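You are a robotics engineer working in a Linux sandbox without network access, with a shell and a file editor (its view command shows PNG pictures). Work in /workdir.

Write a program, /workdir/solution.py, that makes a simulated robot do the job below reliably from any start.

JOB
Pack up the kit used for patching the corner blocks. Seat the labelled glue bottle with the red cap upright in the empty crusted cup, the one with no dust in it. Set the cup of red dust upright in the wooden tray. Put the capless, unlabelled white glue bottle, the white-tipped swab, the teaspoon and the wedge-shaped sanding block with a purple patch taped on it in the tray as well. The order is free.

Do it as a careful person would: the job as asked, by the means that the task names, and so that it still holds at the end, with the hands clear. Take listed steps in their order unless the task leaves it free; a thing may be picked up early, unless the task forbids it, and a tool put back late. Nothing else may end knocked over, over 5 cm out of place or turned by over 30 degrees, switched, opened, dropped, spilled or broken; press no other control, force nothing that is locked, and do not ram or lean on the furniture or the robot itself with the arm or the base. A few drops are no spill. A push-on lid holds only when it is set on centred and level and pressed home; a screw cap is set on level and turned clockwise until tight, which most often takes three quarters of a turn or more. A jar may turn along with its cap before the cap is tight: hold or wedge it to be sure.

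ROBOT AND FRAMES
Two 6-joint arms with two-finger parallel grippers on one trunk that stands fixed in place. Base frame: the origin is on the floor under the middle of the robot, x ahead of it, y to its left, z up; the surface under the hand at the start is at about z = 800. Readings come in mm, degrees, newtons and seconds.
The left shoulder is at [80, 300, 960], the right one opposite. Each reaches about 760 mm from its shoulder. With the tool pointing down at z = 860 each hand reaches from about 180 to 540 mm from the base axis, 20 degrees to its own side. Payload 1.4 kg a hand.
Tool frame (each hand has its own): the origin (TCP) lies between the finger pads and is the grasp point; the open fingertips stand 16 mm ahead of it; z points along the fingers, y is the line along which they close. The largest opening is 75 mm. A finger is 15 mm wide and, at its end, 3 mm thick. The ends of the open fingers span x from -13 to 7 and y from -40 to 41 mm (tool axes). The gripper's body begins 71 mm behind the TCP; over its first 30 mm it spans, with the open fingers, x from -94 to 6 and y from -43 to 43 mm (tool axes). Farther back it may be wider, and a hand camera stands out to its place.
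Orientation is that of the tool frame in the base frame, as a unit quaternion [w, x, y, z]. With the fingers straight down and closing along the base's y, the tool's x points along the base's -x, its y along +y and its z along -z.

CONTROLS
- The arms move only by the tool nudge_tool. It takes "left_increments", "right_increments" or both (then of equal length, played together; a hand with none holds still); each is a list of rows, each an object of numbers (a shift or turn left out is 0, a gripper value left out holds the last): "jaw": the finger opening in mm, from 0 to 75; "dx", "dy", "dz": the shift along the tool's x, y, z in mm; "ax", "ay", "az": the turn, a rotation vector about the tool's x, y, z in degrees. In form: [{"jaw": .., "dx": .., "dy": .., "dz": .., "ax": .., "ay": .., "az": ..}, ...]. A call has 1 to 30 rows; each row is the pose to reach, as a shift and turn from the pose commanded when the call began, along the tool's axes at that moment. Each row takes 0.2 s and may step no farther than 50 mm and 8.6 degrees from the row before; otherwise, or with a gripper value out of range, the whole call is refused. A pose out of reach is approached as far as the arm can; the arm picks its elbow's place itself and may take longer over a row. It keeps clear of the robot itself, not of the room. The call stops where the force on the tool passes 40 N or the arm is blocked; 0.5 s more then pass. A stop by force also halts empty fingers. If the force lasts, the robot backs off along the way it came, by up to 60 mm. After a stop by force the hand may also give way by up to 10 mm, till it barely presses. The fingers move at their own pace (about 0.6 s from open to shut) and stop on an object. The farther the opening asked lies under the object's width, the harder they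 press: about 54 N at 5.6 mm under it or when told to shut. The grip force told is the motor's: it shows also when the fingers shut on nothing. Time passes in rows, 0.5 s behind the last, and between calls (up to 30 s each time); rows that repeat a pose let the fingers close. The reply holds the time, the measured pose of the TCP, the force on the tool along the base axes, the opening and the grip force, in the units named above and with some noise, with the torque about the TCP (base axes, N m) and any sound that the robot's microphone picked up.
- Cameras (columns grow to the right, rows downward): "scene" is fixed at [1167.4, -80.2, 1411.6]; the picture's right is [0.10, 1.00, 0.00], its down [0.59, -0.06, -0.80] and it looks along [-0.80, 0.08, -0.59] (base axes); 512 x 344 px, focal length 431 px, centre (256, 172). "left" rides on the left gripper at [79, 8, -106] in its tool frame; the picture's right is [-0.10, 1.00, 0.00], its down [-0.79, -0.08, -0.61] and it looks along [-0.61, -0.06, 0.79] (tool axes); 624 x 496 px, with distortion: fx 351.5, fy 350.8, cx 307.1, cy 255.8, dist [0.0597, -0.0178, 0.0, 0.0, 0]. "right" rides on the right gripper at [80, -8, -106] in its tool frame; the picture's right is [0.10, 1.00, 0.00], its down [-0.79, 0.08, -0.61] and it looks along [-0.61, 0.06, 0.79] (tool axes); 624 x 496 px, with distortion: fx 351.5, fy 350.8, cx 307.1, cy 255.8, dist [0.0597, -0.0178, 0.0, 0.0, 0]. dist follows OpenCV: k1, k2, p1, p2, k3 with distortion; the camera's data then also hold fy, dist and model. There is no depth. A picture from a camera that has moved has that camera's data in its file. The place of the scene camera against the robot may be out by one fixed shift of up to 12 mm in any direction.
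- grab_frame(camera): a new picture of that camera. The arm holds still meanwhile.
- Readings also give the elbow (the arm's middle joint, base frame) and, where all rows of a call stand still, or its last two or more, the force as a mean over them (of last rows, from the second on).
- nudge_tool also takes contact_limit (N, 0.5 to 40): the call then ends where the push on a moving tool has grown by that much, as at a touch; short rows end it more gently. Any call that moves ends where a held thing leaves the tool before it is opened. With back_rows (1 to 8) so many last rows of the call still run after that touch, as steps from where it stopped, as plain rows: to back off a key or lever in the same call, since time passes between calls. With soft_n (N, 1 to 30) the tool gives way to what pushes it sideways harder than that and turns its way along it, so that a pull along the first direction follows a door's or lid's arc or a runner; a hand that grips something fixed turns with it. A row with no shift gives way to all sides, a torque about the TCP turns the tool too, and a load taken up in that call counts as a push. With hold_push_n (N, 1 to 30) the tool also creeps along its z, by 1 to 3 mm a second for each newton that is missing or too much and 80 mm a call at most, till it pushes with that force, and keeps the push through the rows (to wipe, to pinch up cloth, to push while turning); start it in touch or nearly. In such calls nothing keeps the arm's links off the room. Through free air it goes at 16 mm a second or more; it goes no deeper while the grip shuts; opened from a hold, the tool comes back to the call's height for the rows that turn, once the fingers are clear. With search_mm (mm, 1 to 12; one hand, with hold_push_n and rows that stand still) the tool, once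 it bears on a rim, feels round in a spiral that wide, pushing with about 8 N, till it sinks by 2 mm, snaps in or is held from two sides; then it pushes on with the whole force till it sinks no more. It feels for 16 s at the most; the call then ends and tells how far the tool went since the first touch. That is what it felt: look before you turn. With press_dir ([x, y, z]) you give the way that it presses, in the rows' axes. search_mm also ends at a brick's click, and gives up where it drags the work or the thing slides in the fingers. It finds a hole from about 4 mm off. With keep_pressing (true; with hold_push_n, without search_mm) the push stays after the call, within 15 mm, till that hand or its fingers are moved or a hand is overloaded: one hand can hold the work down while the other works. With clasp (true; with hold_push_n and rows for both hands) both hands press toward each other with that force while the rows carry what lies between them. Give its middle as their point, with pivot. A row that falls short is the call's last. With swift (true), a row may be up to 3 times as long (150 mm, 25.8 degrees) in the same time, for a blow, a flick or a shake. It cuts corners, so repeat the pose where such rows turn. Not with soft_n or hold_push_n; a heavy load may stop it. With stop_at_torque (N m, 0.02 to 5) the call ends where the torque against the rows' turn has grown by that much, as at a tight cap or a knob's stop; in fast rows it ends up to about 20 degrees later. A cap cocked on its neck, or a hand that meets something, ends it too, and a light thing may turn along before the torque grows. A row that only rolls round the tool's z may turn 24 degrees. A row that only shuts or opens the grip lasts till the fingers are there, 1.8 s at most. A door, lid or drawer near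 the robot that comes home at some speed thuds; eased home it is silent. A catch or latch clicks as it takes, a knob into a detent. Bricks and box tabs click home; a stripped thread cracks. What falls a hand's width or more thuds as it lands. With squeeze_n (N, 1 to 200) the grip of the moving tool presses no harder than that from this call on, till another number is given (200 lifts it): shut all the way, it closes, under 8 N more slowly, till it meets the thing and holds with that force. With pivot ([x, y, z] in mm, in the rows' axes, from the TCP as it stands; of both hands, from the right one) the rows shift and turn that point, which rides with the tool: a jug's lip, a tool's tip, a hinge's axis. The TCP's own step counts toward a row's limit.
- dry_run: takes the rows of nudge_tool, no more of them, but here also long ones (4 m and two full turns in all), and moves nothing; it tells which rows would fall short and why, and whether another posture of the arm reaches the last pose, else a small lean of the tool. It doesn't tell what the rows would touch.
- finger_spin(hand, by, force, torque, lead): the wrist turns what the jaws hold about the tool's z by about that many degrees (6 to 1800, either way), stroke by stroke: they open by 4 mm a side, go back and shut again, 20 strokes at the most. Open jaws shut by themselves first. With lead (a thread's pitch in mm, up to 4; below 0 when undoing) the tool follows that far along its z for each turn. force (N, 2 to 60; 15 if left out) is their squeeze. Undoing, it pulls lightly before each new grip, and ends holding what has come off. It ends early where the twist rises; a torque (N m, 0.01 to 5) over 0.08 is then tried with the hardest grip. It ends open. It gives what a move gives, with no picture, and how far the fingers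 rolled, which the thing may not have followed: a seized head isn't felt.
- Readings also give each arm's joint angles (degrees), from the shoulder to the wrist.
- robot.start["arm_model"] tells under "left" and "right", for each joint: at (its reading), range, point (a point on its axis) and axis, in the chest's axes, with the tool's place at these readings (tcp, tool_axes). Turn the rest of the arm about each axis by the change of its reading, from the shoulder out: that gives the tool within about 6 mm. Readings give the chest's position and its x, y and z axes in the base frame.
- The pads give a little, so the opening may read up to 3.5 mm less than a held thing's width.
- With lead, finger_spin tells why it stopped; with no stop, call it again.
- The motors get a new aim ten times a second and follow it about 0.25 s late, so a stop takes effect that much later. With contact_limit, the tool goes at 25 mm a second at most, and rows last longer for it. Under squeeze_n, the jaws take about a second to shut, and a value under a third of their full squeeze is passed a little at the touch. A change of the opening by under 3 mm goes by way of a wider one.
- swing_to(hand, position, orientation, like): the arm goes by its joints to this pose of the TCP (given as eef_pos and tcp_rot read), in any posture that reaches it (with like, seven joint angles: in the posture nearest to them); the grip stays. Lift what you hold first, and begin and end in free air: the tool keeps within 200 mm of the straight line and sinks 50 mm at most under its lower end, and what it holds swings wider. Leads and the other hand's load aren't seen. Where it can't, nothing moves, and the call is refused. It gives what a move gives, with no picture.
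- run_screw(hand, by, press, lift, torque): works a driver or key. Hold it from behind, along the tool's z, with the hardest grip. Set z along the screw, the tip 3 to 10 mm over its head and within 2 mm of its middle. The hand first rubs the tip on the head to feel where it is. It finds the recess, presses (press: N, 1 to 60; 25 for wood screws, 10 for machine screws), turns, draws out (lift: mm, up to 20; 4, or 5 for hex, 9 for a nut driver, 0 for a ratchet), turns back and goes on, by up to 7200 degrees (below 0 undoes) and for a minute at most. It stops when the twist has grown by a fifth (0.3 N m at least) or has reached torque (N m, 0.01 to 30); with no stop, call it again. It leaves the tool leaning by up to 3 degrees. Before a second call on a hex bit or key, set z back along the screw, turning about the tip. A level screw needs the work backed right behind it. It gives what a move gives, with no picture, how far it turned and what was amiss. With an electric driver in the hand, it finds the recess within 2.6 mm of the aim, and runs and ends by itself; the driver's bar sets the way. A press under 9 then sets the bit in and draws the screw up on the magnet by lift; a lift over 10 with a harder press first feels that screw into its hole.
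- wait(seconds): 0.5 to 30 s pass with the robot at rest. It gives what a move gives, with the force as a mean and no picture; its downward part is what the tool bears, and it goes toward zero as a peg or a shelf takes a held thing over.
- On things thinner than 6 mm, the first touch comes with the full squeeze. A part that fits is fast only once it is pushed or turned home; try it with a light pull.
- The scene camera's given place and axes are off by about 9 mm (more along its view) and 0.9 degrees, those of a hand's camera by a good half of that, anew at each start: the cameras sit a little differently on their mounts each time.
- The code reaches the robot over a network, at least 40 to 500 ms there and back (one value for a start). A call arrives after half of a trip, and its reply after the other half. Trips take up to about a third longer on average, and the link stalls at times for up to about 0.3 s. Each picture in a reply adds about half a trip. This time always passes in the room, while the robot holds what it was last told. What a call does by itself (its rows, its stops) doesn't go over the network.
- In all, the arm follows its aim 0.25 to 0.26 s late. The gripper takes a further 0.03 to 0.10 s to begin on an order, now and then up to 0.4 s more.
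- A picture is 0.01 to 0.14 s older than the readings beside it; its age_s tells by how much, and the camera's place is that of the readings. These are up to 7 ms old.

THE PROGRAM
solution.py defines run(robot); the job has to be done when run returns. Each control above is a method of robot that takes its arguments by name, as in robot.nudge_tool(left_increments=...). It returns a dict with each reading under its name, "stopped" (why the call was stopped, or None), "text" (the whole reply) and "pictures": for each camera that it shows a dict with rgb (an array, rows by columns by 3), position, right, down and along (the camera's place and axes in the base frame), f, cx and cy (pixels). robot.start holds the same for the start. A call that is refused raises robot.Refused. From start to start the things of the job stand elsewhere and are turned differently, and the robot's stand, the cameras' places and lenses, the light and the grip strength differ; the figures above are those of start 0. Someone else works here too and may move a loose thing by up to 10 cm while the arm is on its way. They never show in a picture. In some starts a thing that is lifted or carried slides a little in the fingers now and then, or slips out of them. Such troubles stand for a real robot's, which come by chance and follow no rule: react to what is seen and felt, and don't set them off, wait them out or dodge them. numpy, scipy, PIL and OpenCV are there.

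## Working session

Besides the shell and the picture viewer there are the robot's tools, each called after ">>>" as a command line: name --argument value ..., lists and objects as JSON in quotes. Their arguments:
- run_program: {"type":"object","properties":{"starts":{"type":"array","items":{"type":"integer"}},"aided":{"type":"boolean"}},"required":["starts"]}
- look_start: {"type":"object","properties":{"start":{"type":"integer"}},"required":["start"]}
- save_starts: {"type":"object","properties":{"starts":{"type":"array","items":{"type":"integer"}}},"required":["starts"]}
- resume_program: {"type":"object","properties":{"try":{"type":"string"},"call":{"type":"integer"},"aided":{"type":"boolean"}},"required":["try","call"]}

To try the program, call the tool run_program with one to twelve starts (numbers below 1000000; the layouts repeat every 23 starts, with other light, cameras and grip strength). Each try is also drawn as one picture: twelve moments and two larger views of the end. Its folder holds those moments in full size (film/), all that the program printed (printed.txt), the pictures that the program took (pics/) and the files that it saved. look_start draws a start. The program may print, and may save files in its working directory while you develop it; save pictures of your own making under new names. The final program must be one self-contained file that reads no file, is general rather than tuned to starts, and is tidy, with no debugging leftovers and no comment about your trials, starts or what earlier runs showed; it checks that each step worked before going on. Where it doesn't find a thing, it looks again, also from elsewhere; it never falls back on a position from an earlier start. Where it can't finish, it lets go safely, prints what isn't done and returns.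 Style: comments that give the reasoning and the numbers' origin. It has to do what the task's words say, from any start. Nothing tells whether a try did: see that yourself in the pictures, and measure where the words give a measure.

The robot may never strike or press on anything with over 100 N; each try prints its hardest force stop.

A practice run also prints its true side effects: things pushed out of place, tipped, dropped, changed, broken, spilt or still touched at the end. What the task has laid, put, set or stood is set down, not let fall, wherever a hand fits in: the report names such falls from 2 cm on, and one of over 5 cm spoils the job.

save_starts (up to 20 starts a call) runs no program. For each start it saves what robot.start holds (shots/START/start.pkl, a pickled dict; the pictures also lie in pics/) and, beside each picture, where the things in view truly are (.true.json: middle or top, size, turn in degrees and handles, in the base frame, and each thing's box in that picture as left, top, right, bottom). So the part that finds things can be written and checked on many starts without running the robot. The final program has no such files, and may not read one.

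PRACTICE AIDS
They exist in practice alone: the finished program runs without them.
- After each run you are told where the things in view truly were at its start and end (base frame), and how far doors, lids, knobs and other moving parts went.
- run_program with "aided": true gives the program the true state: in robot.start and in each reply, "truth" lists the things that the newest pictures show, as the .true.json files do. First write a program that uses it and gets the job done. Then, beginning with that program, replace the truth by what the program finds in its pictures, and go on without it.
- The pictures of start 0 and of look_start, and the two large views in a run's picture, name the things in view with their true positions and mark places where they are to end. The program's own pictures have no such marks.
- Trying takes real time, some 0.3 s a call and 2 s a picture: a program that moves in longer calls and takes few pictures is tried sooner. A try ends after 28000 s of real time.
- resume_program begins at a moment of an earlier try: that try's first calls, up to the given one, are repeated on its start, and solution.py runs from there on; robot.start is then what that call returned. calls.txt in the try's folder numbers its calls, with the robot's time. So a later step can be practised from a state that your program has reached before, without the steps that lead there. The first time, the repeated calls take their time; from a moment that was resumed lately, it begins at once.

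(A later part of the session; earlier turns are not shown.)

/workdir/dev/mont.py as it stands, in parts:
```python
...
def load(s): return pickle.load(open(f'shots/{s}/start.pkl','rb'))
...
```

View /workdir/view/m0.png

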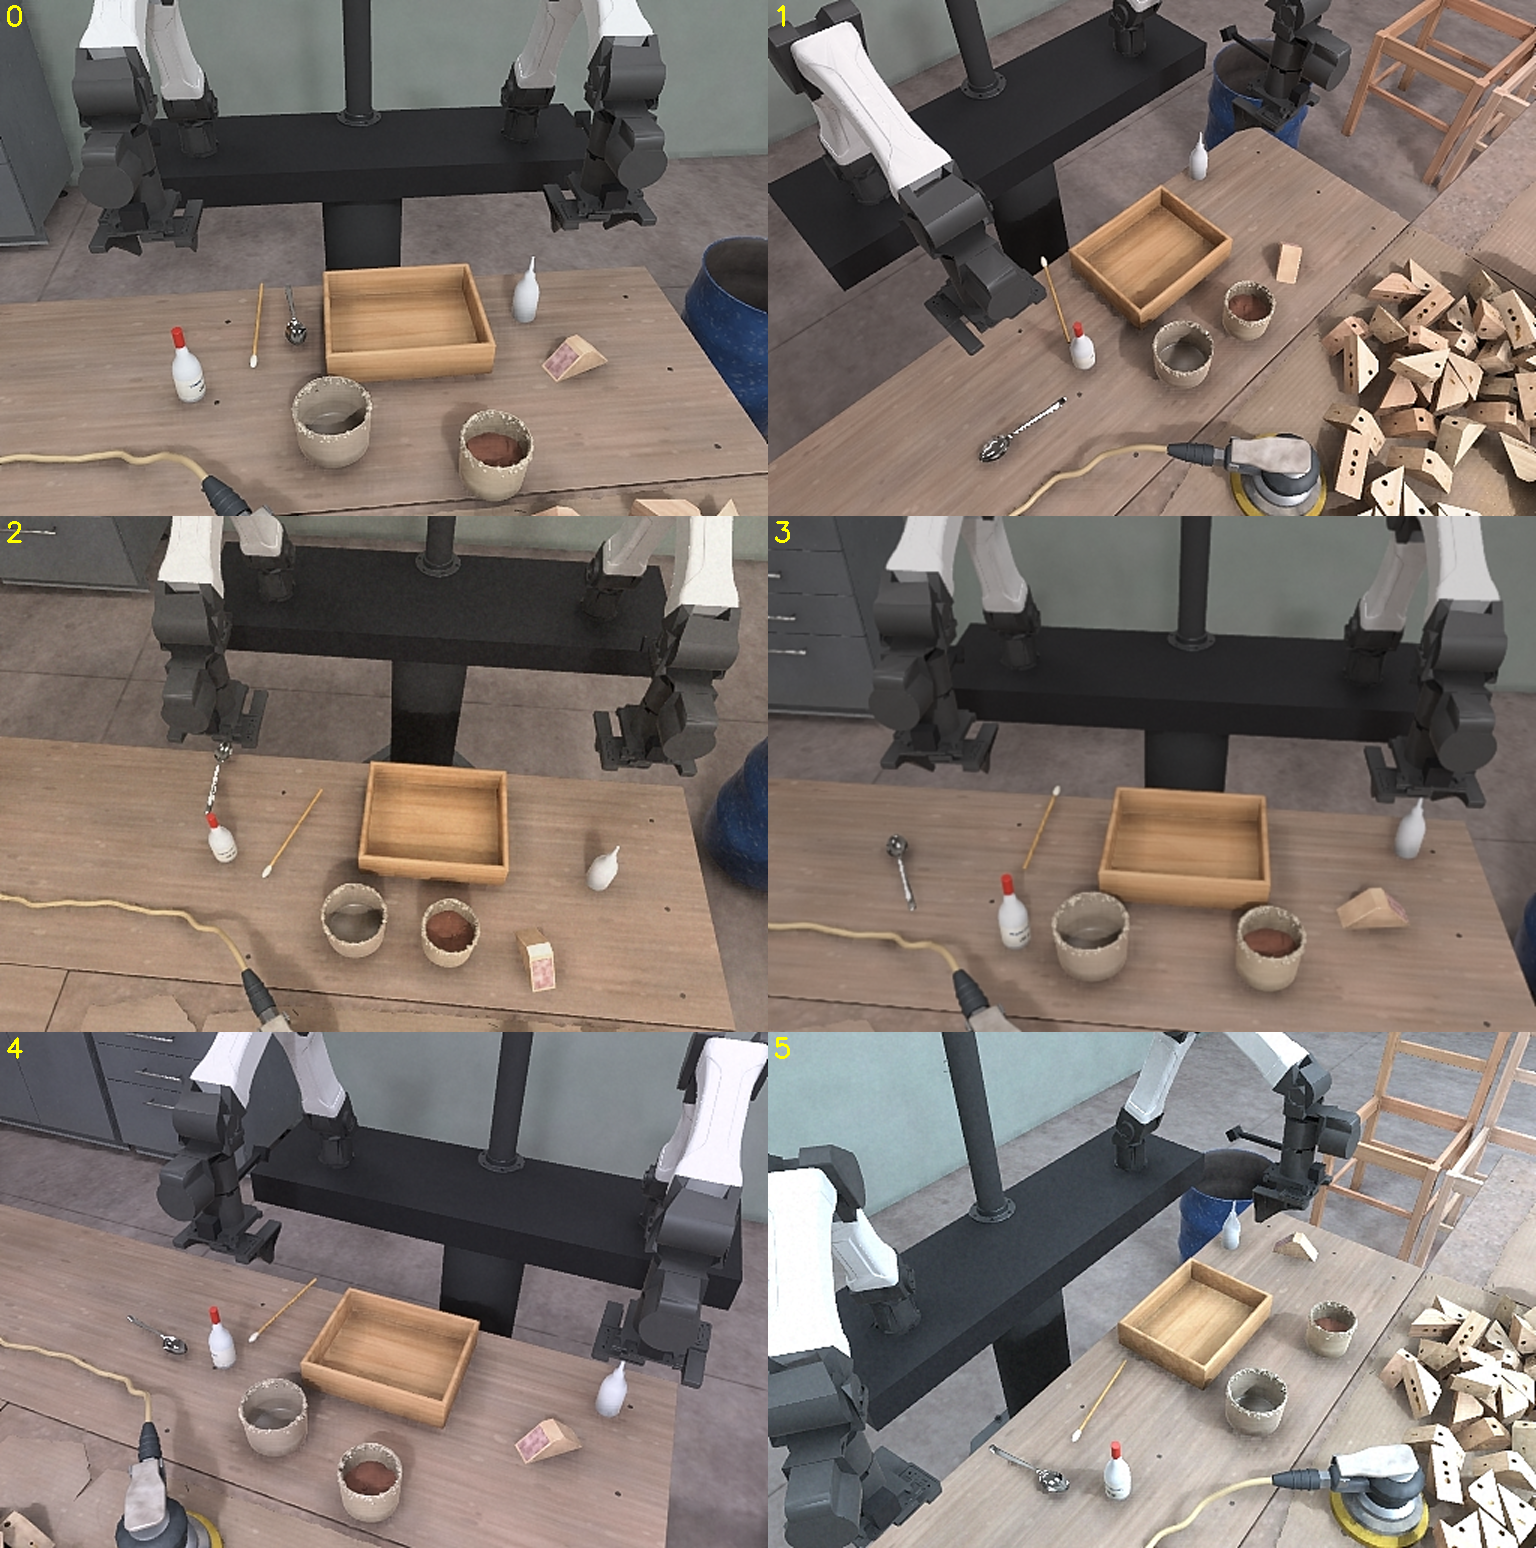

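```bash
cd /workdir; python3 - <<'E'
import json,pickle,numpy as np
names=set()
for s in range(40):
    d=pickle.load(open(f'/workdir/shots/{s}/start.pkl','rb'))
    p=d['pictures']['scene']
    th={}
    for c in ('scene','left','right'):
        for t in json.load(open(f'/workdir/shots/{s}/pics/000_{c}.true.json'))['things']:
            if 'centre' in t and 'size' in t: th.setdefault(t['name'],t)
            elif 'top' not in t: print('   ??',t)
            names.add(t['name'])
    print(s,p['position'],p['along'],p['f'],p['rgb'].shape,d['left_eef_pos'],d['right_eef_pos'])
    if s<26:
      print('   ',' | '.join(f"{n[:9]} {th[n]['centre'][0]:.0f},{th[n]['centre'][1]:.0f},{th[n]['centre'][2]:.0f} y{th[n]['yaw']:.0f}" for n in sorted(th) if n not in('nozzle cap',)))
print(names)
E
```

```text
0 [1167.4  -80.2 1411.6] [-0.8005  0.0798 -0.594 ] 431.4 (344, 512, 3) [398.1, 298.1, 885.6] [396.8, -300.6, 884.5]
    bare thin 502,193,852 y-34 | bottle cu 690,-80,831 y-90 | corner bl 838,256,819 y-142 | glue swab 484,-178,804 y-1 | labelled  603,-251,852 y167 | red dust  752,88,832 y-97 | taped san 599,236,818 y110 | teaspoon 471,-130,807 y7 | wooden tr 520,20,825 y-90
   ?? {'name': 'sander lever', 'centre': [827.0, -176.0, 909.0], 'moves': 'turns', 'axis': [-0.62, 0.79, 0.0], 'pivot': [793.0, -202.0, 898.0], 'now': -0.0, 'shut_open': [0.0, 9.0], 'box': [308, 291, 362, 316]}
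   ?? {'name': 'sander lever', 'centre': [827.0, -176.0, 909.0], 'moves': 'turns', 'axis': [-0.62, 0.79, 0.0], 'pivot': [793.0, -202.0, 898.0], 'now': -0.0, 'shut_open': [0.0, 9.0]}
   ?? {'name': 'sander lever', 'centre': [827.0, -176.0, 909.0], 'moves': 'turns', 'axis': [-0.62, 0.79, 0.0], 'pivot': [793.0, -202.0, 898.0], 'now': -0.0, 'shut_open': [0.0, 9.0]}
1 [ 890.9 -433.1 1625.4] [-0.4318  0.4024 -0.8072] 387.9 (344, 512, 3) [399.0, 297.3, 884.3] [397.1, -303.0, 884.4]
    bare thin 384,174,852 y-40 | bottle cu 640,-130,831 y-90 | corner bl 788,206,819 y-142 | glue swab 416,-194,803 y156 | labelled  533,-230,852 y160 | red dust  657,-6,832 y15 | taped san 631,136,818 y-57 | teaspoon 557,-358,807 y-93 | wooden tr 470,-30,825 y-90
2 [1003.8  -14.7 1641.9] [-0.5771 -0.0417 -0.8156] 416.8 (344, 512, 3) [397.2, 298.1, 884.9] [398.3, -303.0, 884.5]
    bare thin 585,259,852 y-126 | bottle cu 690,-80,831 y-90 | glue swab 545,-191,804 y-21 | labelled  589,-285,852 y139 | red dust  697,46,832 y-44 | taped san 708,164,818 y-165 | teaspoon 456,-331,807 y-180 | wooden tr 520,20,825 y-90
3 [1149.1   20.2 1478.9] [-0.7823 -0.0663 -0.6193] 472.6 (344, 512, 3) [398.5, 302.5, 885.6] [396.9, -302.8, 884.6]
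    bare thin 428,317,852 y179 | bottle cu 640,-80,831 y-90 | corner bl 785,137,822 y75 | glue swab 426,-186,803 y176 | labelled  626,-174,852 y149 | red dust  639,121,832 y-87 | taped san 551,256,818 y-82 | teaspoon 534,-348,807 y-150 | wooden tr 470,20,825 y-90
   ?? {'name': 'sander lever', 'centre': [827.0, -176.0, 909.0], 'moves': 'turns', 'axis': [-0.62, 0.79, 0.0], 'pivot': [793.0, -202.0, 898.0], 'now': -0.0, 'shut_open': [0.0, 9.0], 'box': [83, 285, 111, 333]}
   ?? {'name': 'sander lever', 'centre': [827.0, -176.0, 909.0], 'moves': 'turns', 'axis': [-0.62, 0.79, 0.0], 'pivot': [793.0, -202.0, 898.0], 'now': -0.0, 'shut_open': [0.0, 9.0]}
   ?? {'name': 'sander lever', 'centre': [827.0, -176.0, 909.0], 'moves': 'turns', 'axis': [-0.62, 0.79, 0.0], 'pivot': [793.0, -202.0, 898.0], 'now': -0.0, 'shut_open': [0.0, 9.0]}
4 [1087.   182.9 1538.6] [-0.6994 -0.275  -0.6597] 449.7 (344, 512, 3) [397.8, 300.6, 885.8] [397.3, -299.8, 884.7]
    bare thin 440,275,852 y-15 | bottle cu 640,-130,831 y-90 | corner bl 785,87,822 y75 | glue swab 425,-231,803 y-10 | labelled  554,-262,852 y31 | red dust  686,22,832 y-170 | taped san 530,212,818 y129 | teaspoon 547,-387,807 y73 | wooden tr 470,-30,825 y-90
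   ?? {'name': 'sander hose', 'centre': [698.0, -581.0, 821.0], 'corners': [[950.0, -670.0, 947.0], [680.0, -202.0, 872.0], [591.0, -320.0, 809.0], [709.0, -800.0, 804.0]], 'top_z': 947.0, 'box': [251, 297, 336, 344]}
   ?? {'name': 'sander hose', 'centre': [698.0, -581.0, 821.0], 'corners': [[950.0, -670.0, 947.0], [680.0, -202.0, 872.0], [591.0, -320.0, 809.0], [709.0, -800.0, 804.0]], 'top_z': 947.0}
   ?? {'name': 'sander hose', 'centre': [698.0, -581.0, 821.0], 'corners': [[950.0, -670.0, 947.0], [680.0, -202.0, 872.0], [591.0, -320.0, 809.0], [709.0, -800.0, 804.0]], 'top_z': 947.0, 'box': [171, 381, 556, 517]}
5 [ 821.3 -644.5 1589. ] [-0.4451  0.5935 -0.6705] 427.8 (344, 512, 3) [393.8, 297.3, 890.4] [321.4, -542.1, 886.1]
    bare thin 344,253,852 y40 | bottle cu 590,-80,831 y-90 | corner bl 738,256,819 y-142 | glue swab 389,-194,804 y-78 | labelled  507,-297,852 y2 | red dust  613,122,832 y41 | taped san 457,312,818 y14 | teaspoon 387,-347,807 y5 | wooden tr 420,20,825 y-90
6 [ 923.6 -324.2 1661.5] [-0.5559  0.2736 -0.785 ] 420.9 (344, 512, 3) [397.0, 300.5, 888.9] [396.6, -298.2, 887.2]
    bare thin 538,153,852 y-5 | bottle cu 640,-130,831 y-90 | corner bl 788,206,819 y-142 | glue swab 428,-177,804 y-7 | labelled  629,-224,852 y110 | red dust  676,134,832 y9 | taped san 468,225,818 y52 | teaspoon 404,-400,807 y-145 | wooden tr 470,-30,825 y-90
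7 [ 995.5 -558.9 1885.8] [-0.4326  0.4242 -0.7956] 472.6 (344, 512, 3) [397.8, 299.4, 885.2] [396.1, -299.8, 884.1]
    bare thin 537,240,852 y156 | bottle cu 640,-80,831 y-90 | corner bl 788,256,819 y-142 | glue swab 517,-233,804 y-76 | labelled  601,-294,852 y51 | red dust  649,47,832 y36 | taped san 613,147,818 y171 | teaspoon 399,-296,807 y-101 | wooden tr 470,20,825 y-90
8 [1089.6 -853.5 1638. ] [-0.4712  0.6495 -0.5967] 472.6 (344, 512, 3) [397.7, 297.9, 885.1] [397.4, -299.5, 884.5]
    bare thin 440,265,852 y-114 | bottle cu 640,-80,831 y-90 | corner bl 788,256,819 y-142 | glue swab 466,-207,804 y161 | labelled  589,-163,852 y-146 | red dust  674,132,832 y-164 | taped san 645,271,818 y101 | teaspoon 477,-373,807 y19 | wooden tr 470,20,825 y-90
   ?? {'name': 'sander hose', 'centre': [698.0, -581.0, 821.0], 'corners': [[950.0, -670.0, 947.0], [680.0, -202.0, 872.0], [591.0, -320.0, 809.0], [709.0, -800.0, 804.0]], 'top_z': 947.0, 'box': [238, 278, 330, 344]}
   ?? {'name': 'sander hose', 'centre': [698.0, -581.0, 821.0], 'corners': [[950.0, -670.0, 947.0], [680.0, -202.0, 872.0], [591.0, -320.0, 809.0], [709.0, -800.0, 804.0]], 'top_z': 947.0}
   ?? {'name': 'sander hose', 'centre': [698.0, -581.0, 821.0], 'corners': [[950.0, -670.0, 947.0], [680.0, -202.0, 872.0], [591.0, -320.0, 809.0], [709.0, -800.0, 804.0]], 'top_z': 947.0, 'box': [309, 423, 577, 517]}
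9 [ 773.9 -614.  1661.5] [-0.3705  0.5573 -0.7431] 431.0 (344, 512, 3) [396.9, 300.6, 885.3] [322.2, -541.5, 886.4]
    bare thin 411,207,852 y-17 | bottle cu 590,-80,831 y-90 | corner bl 738,256,819 y-142 | glue swab 433,-292,804 y-82 | labelled  532,-307,852 y-15 | red dust  613,210,832 y75 | taped san 596,300,818 y-165 | teaspoon 350,-278,807 y51 | wooden tr 420,20,825 y-90
   ?? {'name': 'sander hose', 'centre': [698.0, -581.0, 821.0], 'corners': [[950.0, -670.0, 947.0], [680.0, -202.0, 872.0], [591.0, -320.0, 809.0], [709.0, -800.0, 804.0]], 'top_z': 947.0, 'box': [0, 298, 153, 316]}
   ?? {'name': 'sander lever', 'centre': [777.0, -126.0, 909.0], 'moves': 'turns', 'axis': [-0.62, 0.79, 0.0], 'pivot': [743.0, -152.0, 898.0], 'now': -0.0, 'shut_open': [0.0, 9.0], 'box': [176, 331, 214, 344]}
   ?? {'name': 'sander hose', 'centre': [698.0, -581.0, 821.0], 'corners': [[950.0, -670.0, 947.0], [680.0, -202.0, 872.0], [591.0, -320.0, 809.0], [709.0, -800.0, 804.0]], 'top_z': 947.0}
   ?? {'name': 'sander lever', 'centre': [777.0, -126.0, 909.0], 'moves': 'turns', 'axis': [-0.62, 0.79, 0.0], 'pivot': [743.0, -152.0, 898.0], 'now': -0.0, 'shut_open': [0.0, 9.0]}
   ?? {'name': 'sander hose', 'centre': [698.0, -581.0, 821.0], 'corners': [[950.0, -670.0, 947.0], [680.0, -202.0, 872.0], [591.0, -320.0, 809.0], [709.0, -800.0, 804.0]], 'top_z': 947.0, 'box': [-23, 328, 348, 464]}
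   ?? {'name': 'sander lever', 'centre': [777.0, -126.0, 909.0], 'moves': 'turns', 'axis': [-0.62, 0.79, 0.0], 'pivot': [743.0, -152.0, 898.0], 'now': -0.0, 'shut_open': [0.0, 9.0]}
10 [1099.9  -94.2 1423.2] [-0.8092  0.0817 -0.5818] 472.6 (344, 512, 3) [396.9, 301.2, 885.4] [397.1, -299.8, 884.4]
    air sande 759,-140,861 y-142 | bare thin 486,181,852 y-30 | bottle cu 590,-80,831 y-90 | corner bl 738,256,819 y-142 | glue swab 369,-148,803 y26 | labelled  539,-261,852 y-109 | red dust  576,53,832 y13 | taped san 489,276,818 y-133 | teaspoon 381,-353,807 y37 | wooden tr 420,20,825 y-90
11 [1192.5  441.3 1791.7] [-0.596  -0.3859 -0.7042] 472.6 (344, 512, 3) [397.0, 299.9, 885.8] [399.0, -299.6, 884.6]
    bare thin 469,255,852 y-29 | bottle cu 640,-80,831 y-90 | corner bl 788,256,819 y-142 | glue swab 423,-272,803 y-178 | labelled  570,-232,852 y156 | red dust  670,51,832 y139 | taped san 608,277,818 y-131 | teaspoon 443,-159,807 y-135 | wooden tr 470,20,825 y-90
   ?? {'name': 'sander hose', 'centre': [748.0, -531.0, 821.0], 'corners': [[1000.0, -620.0, 947.0], [730.0, -152.0, 872.0], [641.0, -270.0, 809.0], [759.0, -750.0, 804.0]], 'top_z': 947.0, 'box': [52, 50, 181, 153]}
   ?? {'name': 'sander hose', 'centre': [748.0, -531.0, 821.0], 'corners': [[1000.0, -620.0, 947.0], [730.0, -152.0, 872.0], [641.0, -270.0, 809.0], [759.0, -750.0, 804.0]], 'top_z': 947.0}
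   ?? {'name': 'sander hose', 'centre': [748.0, -531.0, 821.0], 'corners': [[1000.0, -620.0, 947.0], [730.0, -152.0, 872.0], [641.0, -270.0, 809.0], [759.0, -750.0, 804.0]], 'top_z': 947.0, 'box': [-24, 367, 362, 518]}
12 [ 588.3  631.8 1568.2] [-0.1437 -0.6722 -0.7263] 382.1 (344, 512, 3) [397.6, 300.3, 884.1] [397.1, -302.3, 884.0]
    bare thin 405,364,852 y-153 | bottle cu 640,-30,831 y-90 | corner bl 788,306,819 y-142 | glue swab 550,-229,804 y43 | labelled  558,-127,852 y-40 | red dust  694,209,832 y-101 | taped san 565,288,818 y-139 | teaspoon 402,-303,807 y108 | wooden tr 470,70,825 y-90
13 [ 930.4 -369.2 1613.5] [-0.5089  0.3662 -0.7791] 413.2 (344, 512, 3) [397.2, 301.3, 885.4] [393.8, -299.9, 884.4]
    bare thin 530,286,852 y-98 | bottle cu 690,-80,831 y-90 | glue swab 487,-191,804 y-177 | labelled  689,-155,852 y163 | red dust  680,97,832 y78 | taped san 555,195,818 y50 | teaspoon 492,-340,807 y38 | wooden tr 520,20,825 y-90
   ?? {'name': 'sander hose', 'centre': [748.0, -531.0, 821.0], 'corners': [[1000.0, -620.0, 947.0], [730.0, -152.0, 872.0], [641.0, -270.0, 809.0], [759.0, -750.0, 804.0]], 'top_z': 947.0, 'box': [96, 336, 175, 344]}
   ?? {'name': 'sander hose', 'centre': [748.0, -531.0, 821.0], 'corners': [[1000.0, -620.0, 947.0], [730.0, -152.0, 872.0], [641.0, -270.0, 809.0], [759.0, -750.0, 804.0]], 'top_z': 947.0}
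   ?? {'name': 'sander hose', 'centre': [748.0, -531.0, 821.0], 'corners': [[1000.0, -620.0, 947.0], [730.0, -152.0, 872.0], [641.0, -270.0, 809.0], [759.0, -750.0, 804.0]], 'top_z': 947.0, 'box': [-24, 382, 386, 518]}
14 [ 980.6 -149.  1574.8] [-0.5939  0.2604 -0.7612] 451.6 (344, 512, 3) [393.8, 302.9, 891.9] [398.2, -303.5, 884.6]
    bare thin 430,309,852 y2 | bottle cu 640,-30,831 y-90 | corner bl 788,306,819 y-142 | glue swab 466,-120,804 y0 | labelled  561,-74,852 y67 | red dust  612,194,832 y166 | taped san 620,289,818 y-8 | teaspoon 416,-211,807 y-120 | wooden tr 470,70,825 y-90
15 [1099.3 -436.4 1533.1] [-0.6491  0.3852 -0.656 ] 424.4 (344, 512, 3) [396.2, 297.0, 886.2] [396.4, -299.8, 884.1]
    bare thin 449,107,852 y98 | bottle cu 690,-130,831 y-90 | glue swab 472,-285,803 y3 | labelled  589,-171,852 y26 | red dust  751,85,832 y-71 | taped san 520,259,818 y-53 | teaspoon 557,-378,807 y115 | wooden tr 520,-30,825 y-90
16 [ 987.1 -552.2 1601. ] [-0.5467  0.4886 -0.68  ] 472.6 (344, 512, 3) [397.6, 299.9, 885.0] [305.3, -557.1, 886.2]
    bare thin 479,213,852 y26 | corner bl 788,206,819 y-142 | glue swab 466,-220,804 y0 | labelled  547,-355,852 y-27 | red dust  654,5,832 y47 | taped san 612,227,818 y142 | teaspoon 427,-173,807 y-177 | wooden tr 470,-30,825 y-90
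   ?? {'name': 'sander hose', 'centre': [698.0, -631.0, 821.0], 'corners': [[950.0, -720.0, 947.0], [680.0, -252.0, 872.0], [591.0, -370.0, 809.0], [709.0, -850.0, 804.0]], 'top_z': 947.0, 'box': [146, 328, 215, 344]}
   ?? {'name': 'sander hose', 'centre': [698.0, -631.0, 821.0], 'corners': [[950.0, -720.0, 947.0], [680.0, -252.0, 872.0], [591.0, -370.0, 809.0], [709.0, -850.0, 804.0]], 'top_z': 947.0}
   ?? {'name': 'sander hose', 'centre': [698.0, -631.0, 821.0], 'corners': [[950.0, -720.0, 947.0], [680.0, -252.0, 872.0], [591.0, -370.0, 809.0], [709.0, -850.0, 804.0]], 'top_z': 947.0, 'box': [-4, 425, 521, 518]}
17 [1097.7 -394.8 1499.8] [-0.7046  0.3736 -0.6033] 472.6 (344, 512, 3) [397.5, 300.6, 885.5] [303.7, -560.4, 887.2]
    bare thin 401,143,852 y173 | corner bl 738,206,819 y-142 | glue swab 381,-192,804 y16 | labelled  507,-348,852 y25 | red dust  584,98,832 y128 | taped san 545,275,818 y120 | teaspoon 454,-286,807 y177 | wooden tr 420,-30,825 y-90
18 [ 964.7 -456.4 1596.8] [-0.5033  0.4212 -0.7545] 452.5 (344, 512, 3) [397.2, 299.1, 884.6] [398.9, -302.9, 884.6]
    bare thin 443,193,852 y-163 | bottle cu 690,-130,831 y-90 | glue swab 483,-199,804 y166 | labelled  605,-203,852 y132 | red dust  715,-16,832 y132 | taped san 663,156,818 y-44 | teaspoon 452,-405,807 y145 | wooden tr 520,-30,825 y-90
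19 [1259.  -375.7 1870.9] [-0.6233  0.248  -0.7416] 472.6 (344, 512, 3) [398.1, 301.1, 886.0] [398.2, -299.4, 884.6]
    bare thin 503,112,852 y102 | bottle cu 690,-130,831 y-90 | glue swab 478,-196,804 y-14 | labelled  687,-226,852 y173 | red dust  672,158,832 y118 | taped san 530,236,818 y179 | teaspoon 527,-388,807 y36 | wooden tr 520,-30,825 y-90
   ?? {'name': 'sander hose', 'centre': [748.0, -531.0, 821.0], 'corners': [[1000.0, -620.0, 947.0], [730.0, -152.0, 872.0], [641.0, -270.0, 809.0], [759.0, -750.0, 804.0]], 'top_z': 947.0, 'box': [175, 340, 213, 344]}
   ?? {'name': 'sander hose', 'centre': [748.0, -531.0, 821.0], 'corners': [[1000.0, -620.0, 947.0], [730.0, -152.0, 872.0], [641.0, -270.0, 809.0], [759.0, -750.0, 804.0]], 'top_z': 947.0}
   ?? {'name': 'sander hose', 'centre': [748.0, -531.0, 821.0], 'corners': [[1000.0, -620.0, 947.0], [730.0, -152.0, 872.0], [641.0, -270.0, 809.0], [759.0, -750.0, 804.0]], 'top_z': 947.0, 'box': [-24, 364, 401, 518]}
20 [ 998.2 -211.6 1547.1] [-0.6439  0.2814 -0.7115] 429.7 (344, 512, 3) [398.8, 298.4, 885.9] [397.9, -302.7, 884.6]
    bare thin 378,221,852 y-34 | bottle cu 640,-30,831 y-90 | corner bl 788,306,819 y-142 | glue swab 483,-104,804 y-167 | labelled  487,-173,852 y130 | red dust  665,189,832 y-136 | taped san 486,325,818 y-91 | teaspoon 484,-249,807 y-174 | wooden tr 470,70,825 y-90
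   ?? {'name': 'sander hose', 'centre': [698.0, -581.0, 821.0], 'corners': [[950.0, -670.0, 947.0], [680.0, -202.0, 872.0], [591.0, -320.0, 809.0], [709.0, -800.0, 804.0]], 'top_z': 947.0, 'box': [263, 314, 330, 344]}
   ?? {'name': 'sander hose', 'centre': [698.0, -581.0, 821.0], 'corners': [[950.0, -670.0, 947.0], [680.0, -202.0, 872.0], [591.0, -320.0, 809.0], [709.0, -800.0, 804.0]], 'top_z': 947.0}
   ?? {'name': 'sander hose', 'centre': [698.0, -581.0, 821.0], 'corners': [[950.0, -670.0, 947.0], [680.0, -202.0, 872.0], [591.0, -320.0, 809.0], [709.0, -800.0, 804.0]], 'top_z': 947.0, 'box': [194, 388, 632, 518]}
21 [ 884.3 -635.2 1534.9] [-0.5049  0.5984 -0.6221] 463.9 (344, 512, 3) [397.6, 303.2, 885.2] [330.6, -532.6, 886.6]
    bare thin 412,229,852 y171 | bottle cu 590,-80,831 y-90 | corner bl 738,256,819 y-142 | glue swab 422,-151,804 y23 | labelled  514,-280,852 y-176 | red dust  558,183,832 y166 | taped san 498,322,818 y-75 | teaspoon 412,-277,807 y-36 | wooden tr 420,20,825 y-90
22 [ 838.8  317.5 1634.3] [-0.4455 -0.3655 -0.8173] 360.3 (344, 512, 3) [397.2, 297.8, 889.8] [396.7, -300.7, 886.8]
    bare thin 476,257,852 y40 | bottle cu 640,-80,831 y-90 | corner bl 785,137,822 y75 | glue swab 484,-218,804 y19 | labelled  512,-149,852 y-130 | red dust  638,52,832 y-71 | taped san 633,232,818 y-166 | teaspoon 480,-330,807 y124 | wooden tr 470,20,825 y-90
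23 [ 830.3 -416.  1573. ] [-0.4376  0.4632 -0.7707] 408.6 (344, 512, 3) [398.0, 299.5, 885.3] [396.6, -301.4, 884.1]
    bare thin 502,193,852 y-34 | bottle cu 690,-80,831 y-90 | corner bl 838,256,819 y-142 | glue swab 484,-178,804 y-1 | labelled  603,-251,852 y167 | red dust  752,88,832 y-97 | taped san 599,236,818 y110 | teaspoon 471,-130,807 y7 | wooden tr 520,20,825 y-90
   ?? {'name': 'sander lever', 'centre': [827.0, -176.0, 909.0], 'moves': 'turns', 'axis': [-0.62, 0.79, 0.0], 'pivot': [793.0, -202.0, 898.0], 'now': -0.0, 'shut_open': [0.0, 9.0], 'box': [36, 238, 80, 272]}
   ?? {'name': 'sander lever', 'centre': [827.0, -176.0, 909.0], 'moves': 'turns', 'axis': [-0.62, 0.79, 0.0], 'pivot': [793.0, -202.0, 898.0], 'now': -0.0, 'shut_open': [0.0, 9.0]}
   ?? {'name': 'sander lever', 'centre': [827.0, -176.0, 909.0], 'moves': 'turns', 'axis': [-0.62, 0.79, 0.0], 'pivot': [793.0, -202.0, 898.0], 'now': -0.0, 'shut_open': [0.0, 9.0]}
24 [ 957.4  435.3 1459.1] [-0.5672 -0.5669 -0.5975] 431.2 (344, 512, 3) [398.6, 299.6, 885.5] [397.3, -298.1, 884.8]
    bare thin 384,174,852 y-40 | bottle cu 640,-130,831 y-90 | corner bl 788,206,819 y-142 | glue swab 416,-194,803 y156 | labelled  533,-230,852 y160 | red dust  657,-6,832 y15 | taped san 631,136,818 y-57 | teaspoon 557,-358,807 y-93 | wooden tr 470,-30,825 y-90
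25 [1194.8 -257.6 1908.7] [-0.5726  0.1919 -0.7971] 472.6 (344, 512, 3) [397.0, 302.9, 885.0] [398.5, -299.7, 884.3]
    bare thin 585,259,852 y-126 | bottle cu 690,-80,831 y-90 | glue swab 545,-191,804 y-21 | labelled  589,-285,852 y139 | red dust  697,46,832 y-44 | taped san 708,164,818 y-165 | teaspoon 456,-331,807 y-180 | wooden tr 520,20,825 y-90
26 [1019.2  651.5 1821.6] [-0.4359 -0.5393 -0.7205] 472.6 (344, 512, 3) [398.5, 298.8, 885.4] [397.0, -299.6, 884.7]
   ?? {'name': 'sander lever', 'centre': [827.0, -176.0, 909.0], 'moves': 'turns', 'axis': [-0.62, 0.79, 0.0], 'pivot': [793.0, -202.0, 898.0], 'now': -0.0, 'shut_open': [0.0, 9.0], 'box': [91, 299, 123, 344]}
   ?? {'name': 'sander lever', 'centre': [827.0, -176.0, 909.0], 'moves': 'turns', 'axis': [-0.62, 0.79, 0.0], 'pivot': [793.0, -202.0, 898.0], 'now': -0.0, 'shut_open': [0.0, 9.0]}
   ?? {'name': 'sander lever', 'centre': [827.0, -176.0, 909.0], 'moves': 'turns', 'axis': [-0.62, 0.79, 0.0], 'pivot': [793.0, -202.0, 898.0], 'now': -0.0, 'shut_open': [0.0, 9.0]}
27 [1148.5  127.9 1486.7] [-0.7612 -0.2307 -0.606 ] 461.2 (344, 512, 3) [397.8, 302.6, 885.1] [396.9, -300.9, 884.4]
   ?? {'name': 'sander hose', 'centre': [698.0, -581.0, 821.0], 'corners': [[950.0, -670.0, 947.0], [680.0, -202.0, 872.0], [591.0, -320.0, 809.0], [709.0, -800.0, 804.0]], 'top_z': 947.0}
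   ?? {'name': 'sander hose', 'centre': [698.0, -581.0, 821.0], 'corners': [[950.0, -670.0, 947.0], [680.0, -202.0, 872.0], [591.0, -320.0, 809.0], [709.0, -800.0, 804.0]], 'top_z': 947.0}
   ?? {'name': 'sander hose', 'centre': [698.0, -581.0, 821.0], 'corners': [[950.0, -670.0, 947.0], [680.0, -202.0, 872.0], [591.0, -320.0, 809.0], [709.0, -800.0, 804.0]], 'top_z': 947.0, 'box': [191, 388, 557, 517]}
28 [ 978.8 -369.6 1642.4] [-0.6057  0.3549 -0.7122] 472.6 (344, 512, 3) [394.4, 298.3, 891.0] [321.3, -542.2, 886.1]
29 [ 936.7 -515.  1542.1] [-0.5508  0.4871 -0.6778] 411.2 (344, 512, 3) [397.1, 302.3, 888.1] [395.9, -302.9, 885.8]
30 [1481.6    3.6 1550.1] [-0.8583 -0.0367 -0.5119] 472.6 (344, 512, 3) [397.7, 300.6, 885.4] [396.1, -299.1, 884.2]
31 [ 903.7 -444.3 1615.1] [-0.4353  0.4513 -0.779 ] 389.2 (344, 512, 3) [397.5, 297.8, 885.3] [397.5, -299.8, 884.4]
   ?? {'name': 'sander hose', 'centre': [698.0, -581.0, 821.0], 'corners': [[950.0, -670.0, 947.0], [680.0, -202.0, 872.0], [591.0, -320.0, 809.0], [709.0, -800.0, 804.0]], 'top_z': 947.0, 'box': [194, 295, 301, 344]}
   ?? {'name': 'sander hose', 'centre': [698.0, -581.0, 821.0], 'corners': [[950.0, -670.0, 947.0], [680.0, -202.0, 872.0], [591.0, -320.0, 809.0], [709.0, -800.0, 804.0]], 'top_z': 947.0}
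   ?? {'name': 'sander hose', 'centre': [698.0, -581.0, 821.0], 'corners': [[950.0, -670.0, 947.0], [680.0, -202.0, 872.0], [591.0, -320.0, 809.0], [709.0, -800.0, 804.0]], 'top_z': 947.0, 'box': [187, 404, 578, 517]}
32 [ 980.8 -599.6 1510. ] [-0.5661  0.5636 -0.6016] 472.6 (344, 512, 3) [396.6, 302.4, 884.8] [322.4, -541.3, 886.5]
   ?? {'name': 'sander hose', 'centre': [698.0, -581.0, 821.0], 'corners': [[950.0, -670.0, 947.0], [680.0, -202.0, 872.0], [591.0, -320.0, 809.0], [709.0, -800.0, 804.0]], 'top_z': 947.0, 'box': [0, 291, 154, 311]}
   ?? {'name': 'sander lever', 'centre': [777.0, -126.0, 909.0], 'moves': 'turns', 'axis': [-0.62, 0.79, 0.0], 'pivot': [743.0, -152.0, 898.0], 'now': -0.0, 'shut_open': [0.0, 9.0], 'box': [174, 327, 217, 344]}
   ?? {'name': 'sander hose', 'centre': [698.0, -581.0, 821.0], 'corners': [[950.0, -670.0, 947.0], [680.0, -202.0, 872.0], [591.0, -320.0, 809.0], [709.0, -800.0, 804.0]], 'top_z': 947.0}
   ?? {'name': 'sander lever', 'centre': [777.0, -126.0, 909.0], 'moves': 'turns', 'axis': [-0.62, 0.79, 0.0], 'pivot': [743.0, -152.0, 898.0], 'now': -0.0, 'shut_open': [0.0, 9.0]}
   ?? {'name': 'sander hose', 'centre': [698.0, -581.0, 821.0], 'corners': [[950.0, -670.0, 947.0], [680.0, -202.0, 872.0], [591.0, -320.0, 809.0], [709.0, -800.0, 804.0]], 'top_z': 947.0, 'box': [-22, 324, 328, 442]}
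   ?? {'name': 'sander lever', 'centre': [777.0, -126.0, 909.0], 'moves': 'turns', 'axis': [-0.62, 0.79, 0.0], 'pivot': [743.0, -152.0, 898.0], 'now': -0.0, 'shut_open': [0.0, 9.0]}
33 [1084.7  -77.8 1449.8] [-0.7895  0.0659 -0.6103] 472.6 (344, 512, 3) [396.8, 299.7, 885.3] [397.0, -299.7, 884.5]
34 [ 842.3  353.4 1633.6] [-0.4054 -0.4377 -0.8025] 355.4 (344, 512, 3) [397.1, 299.5, 886.0] [399.1, -298.3, 885.1]
   ?? {'name': 'sander hose', 'centre': [748.0, -531.0, 821.0], 'corners': [[1000.0, -620.0, 947.0], [730.0, -152.0, 872.0], [641.0, -270.0, 809.0], [759.0, -750.0, 804.0]], 'top_z': 947.0, 'box': [0, 88, 138, 174]}
   ?? {'name': 'sander hose', 'centre': [748.0, -531.0, 821.0], 'corners': [[1000.0, -620.0, 947.0], [730.0, -152.0, 872.0], [641.0, -270.0, 809.0], [759.0, -750.0, 804.0]], 'top_z': 947.0}
   ?? {'name': 'sander hose', 'centre': [748.0, -531.0, 821.0], 'corners': [[1000.0, -620.0, 947.0], [730.0, -152.0, 872.0], [641.0, -270.0, 809.0], [759.0, -750.0, 804.0]], 'top_z': 947.0, 'box': [-24, 379, 388, 518]}
35 [ 737.9  649.  1495.5] [-0.342  -0.6814 -0.6471] 402.1 (344, 512, 3) [397.5, 299.4, 885.0] [397.4, -302.5, 884.1]
36 [ 997.5 -338.8 1573.7] [-0.5935  0.3315 -0.7334] 444.0 (344, 512, 3) [397.4, 301.4, 885.4] [393.7, -299.7, 884.4]
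   ?? {'name': 'sander hose', 'centre': [748.0, -531.0, 821.0], 'corners': [[1000.0, -620.0, 947.0], [730.0, -152.0, 872.0], [641.0, -270.0, 809.0], [759.0, -750.0, 804.0]], 'top_z': 947.0, 'box': [0, 327, 146, 344]}
   ?? {'name': 'sander hose', 'centre': [748.0, -531.0, 821.0], 'corners': [[1000.0, -620.0, 947.0], [730.0, -152.0, 872.0], [641.0, -270.0, 809.0], [759.0, -750.0, 804.0]], 'top_z': 947.0}
   ?? {'name': 'sander hose', 'centre': [748.0, -531.0, 821.0], 'corners': [[1000.0, -620.0, 947.0], [730.0, -152.0, 872.0], [641.0, -270.0, 809.0], [759.0, -750.0, 804.0]], 'top_z': 947.0, 'box': [-24, 386, 365, 518]}
37 [1044.2  -78.1 1524.9] [-0.6827  0.1756 -0.7093] 452.0 (344, 512, 3) [393.4, 300.9, 890.2] [398.3, -303.4, 884.6]
38 [1149.9  -66.6 1596.1] [-0.6884  0.0074 -0.7252] 445.9 (344, 512, 3) [395.2, 299.6, 886.1] [396.5, -298.7, 884.6]
39 [1281.4 -105.3 1946.6] [-0.6369  0.0338 -0.7702] 472.6 (344, 512, 3) [397.8, 300.7, 886.1] [306.5, -555.6, 885.7]
{'red dust cup', 'teaspoon', 'nozzle cap', 'bottle cup', 'bare thin-glue bottle', 'wooden tray', 'sander hose', 'taped sanding block', 'labelled thin-glue bottle', 'air sander', 'corner block', 'glue swab', 'sander lever'}
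```

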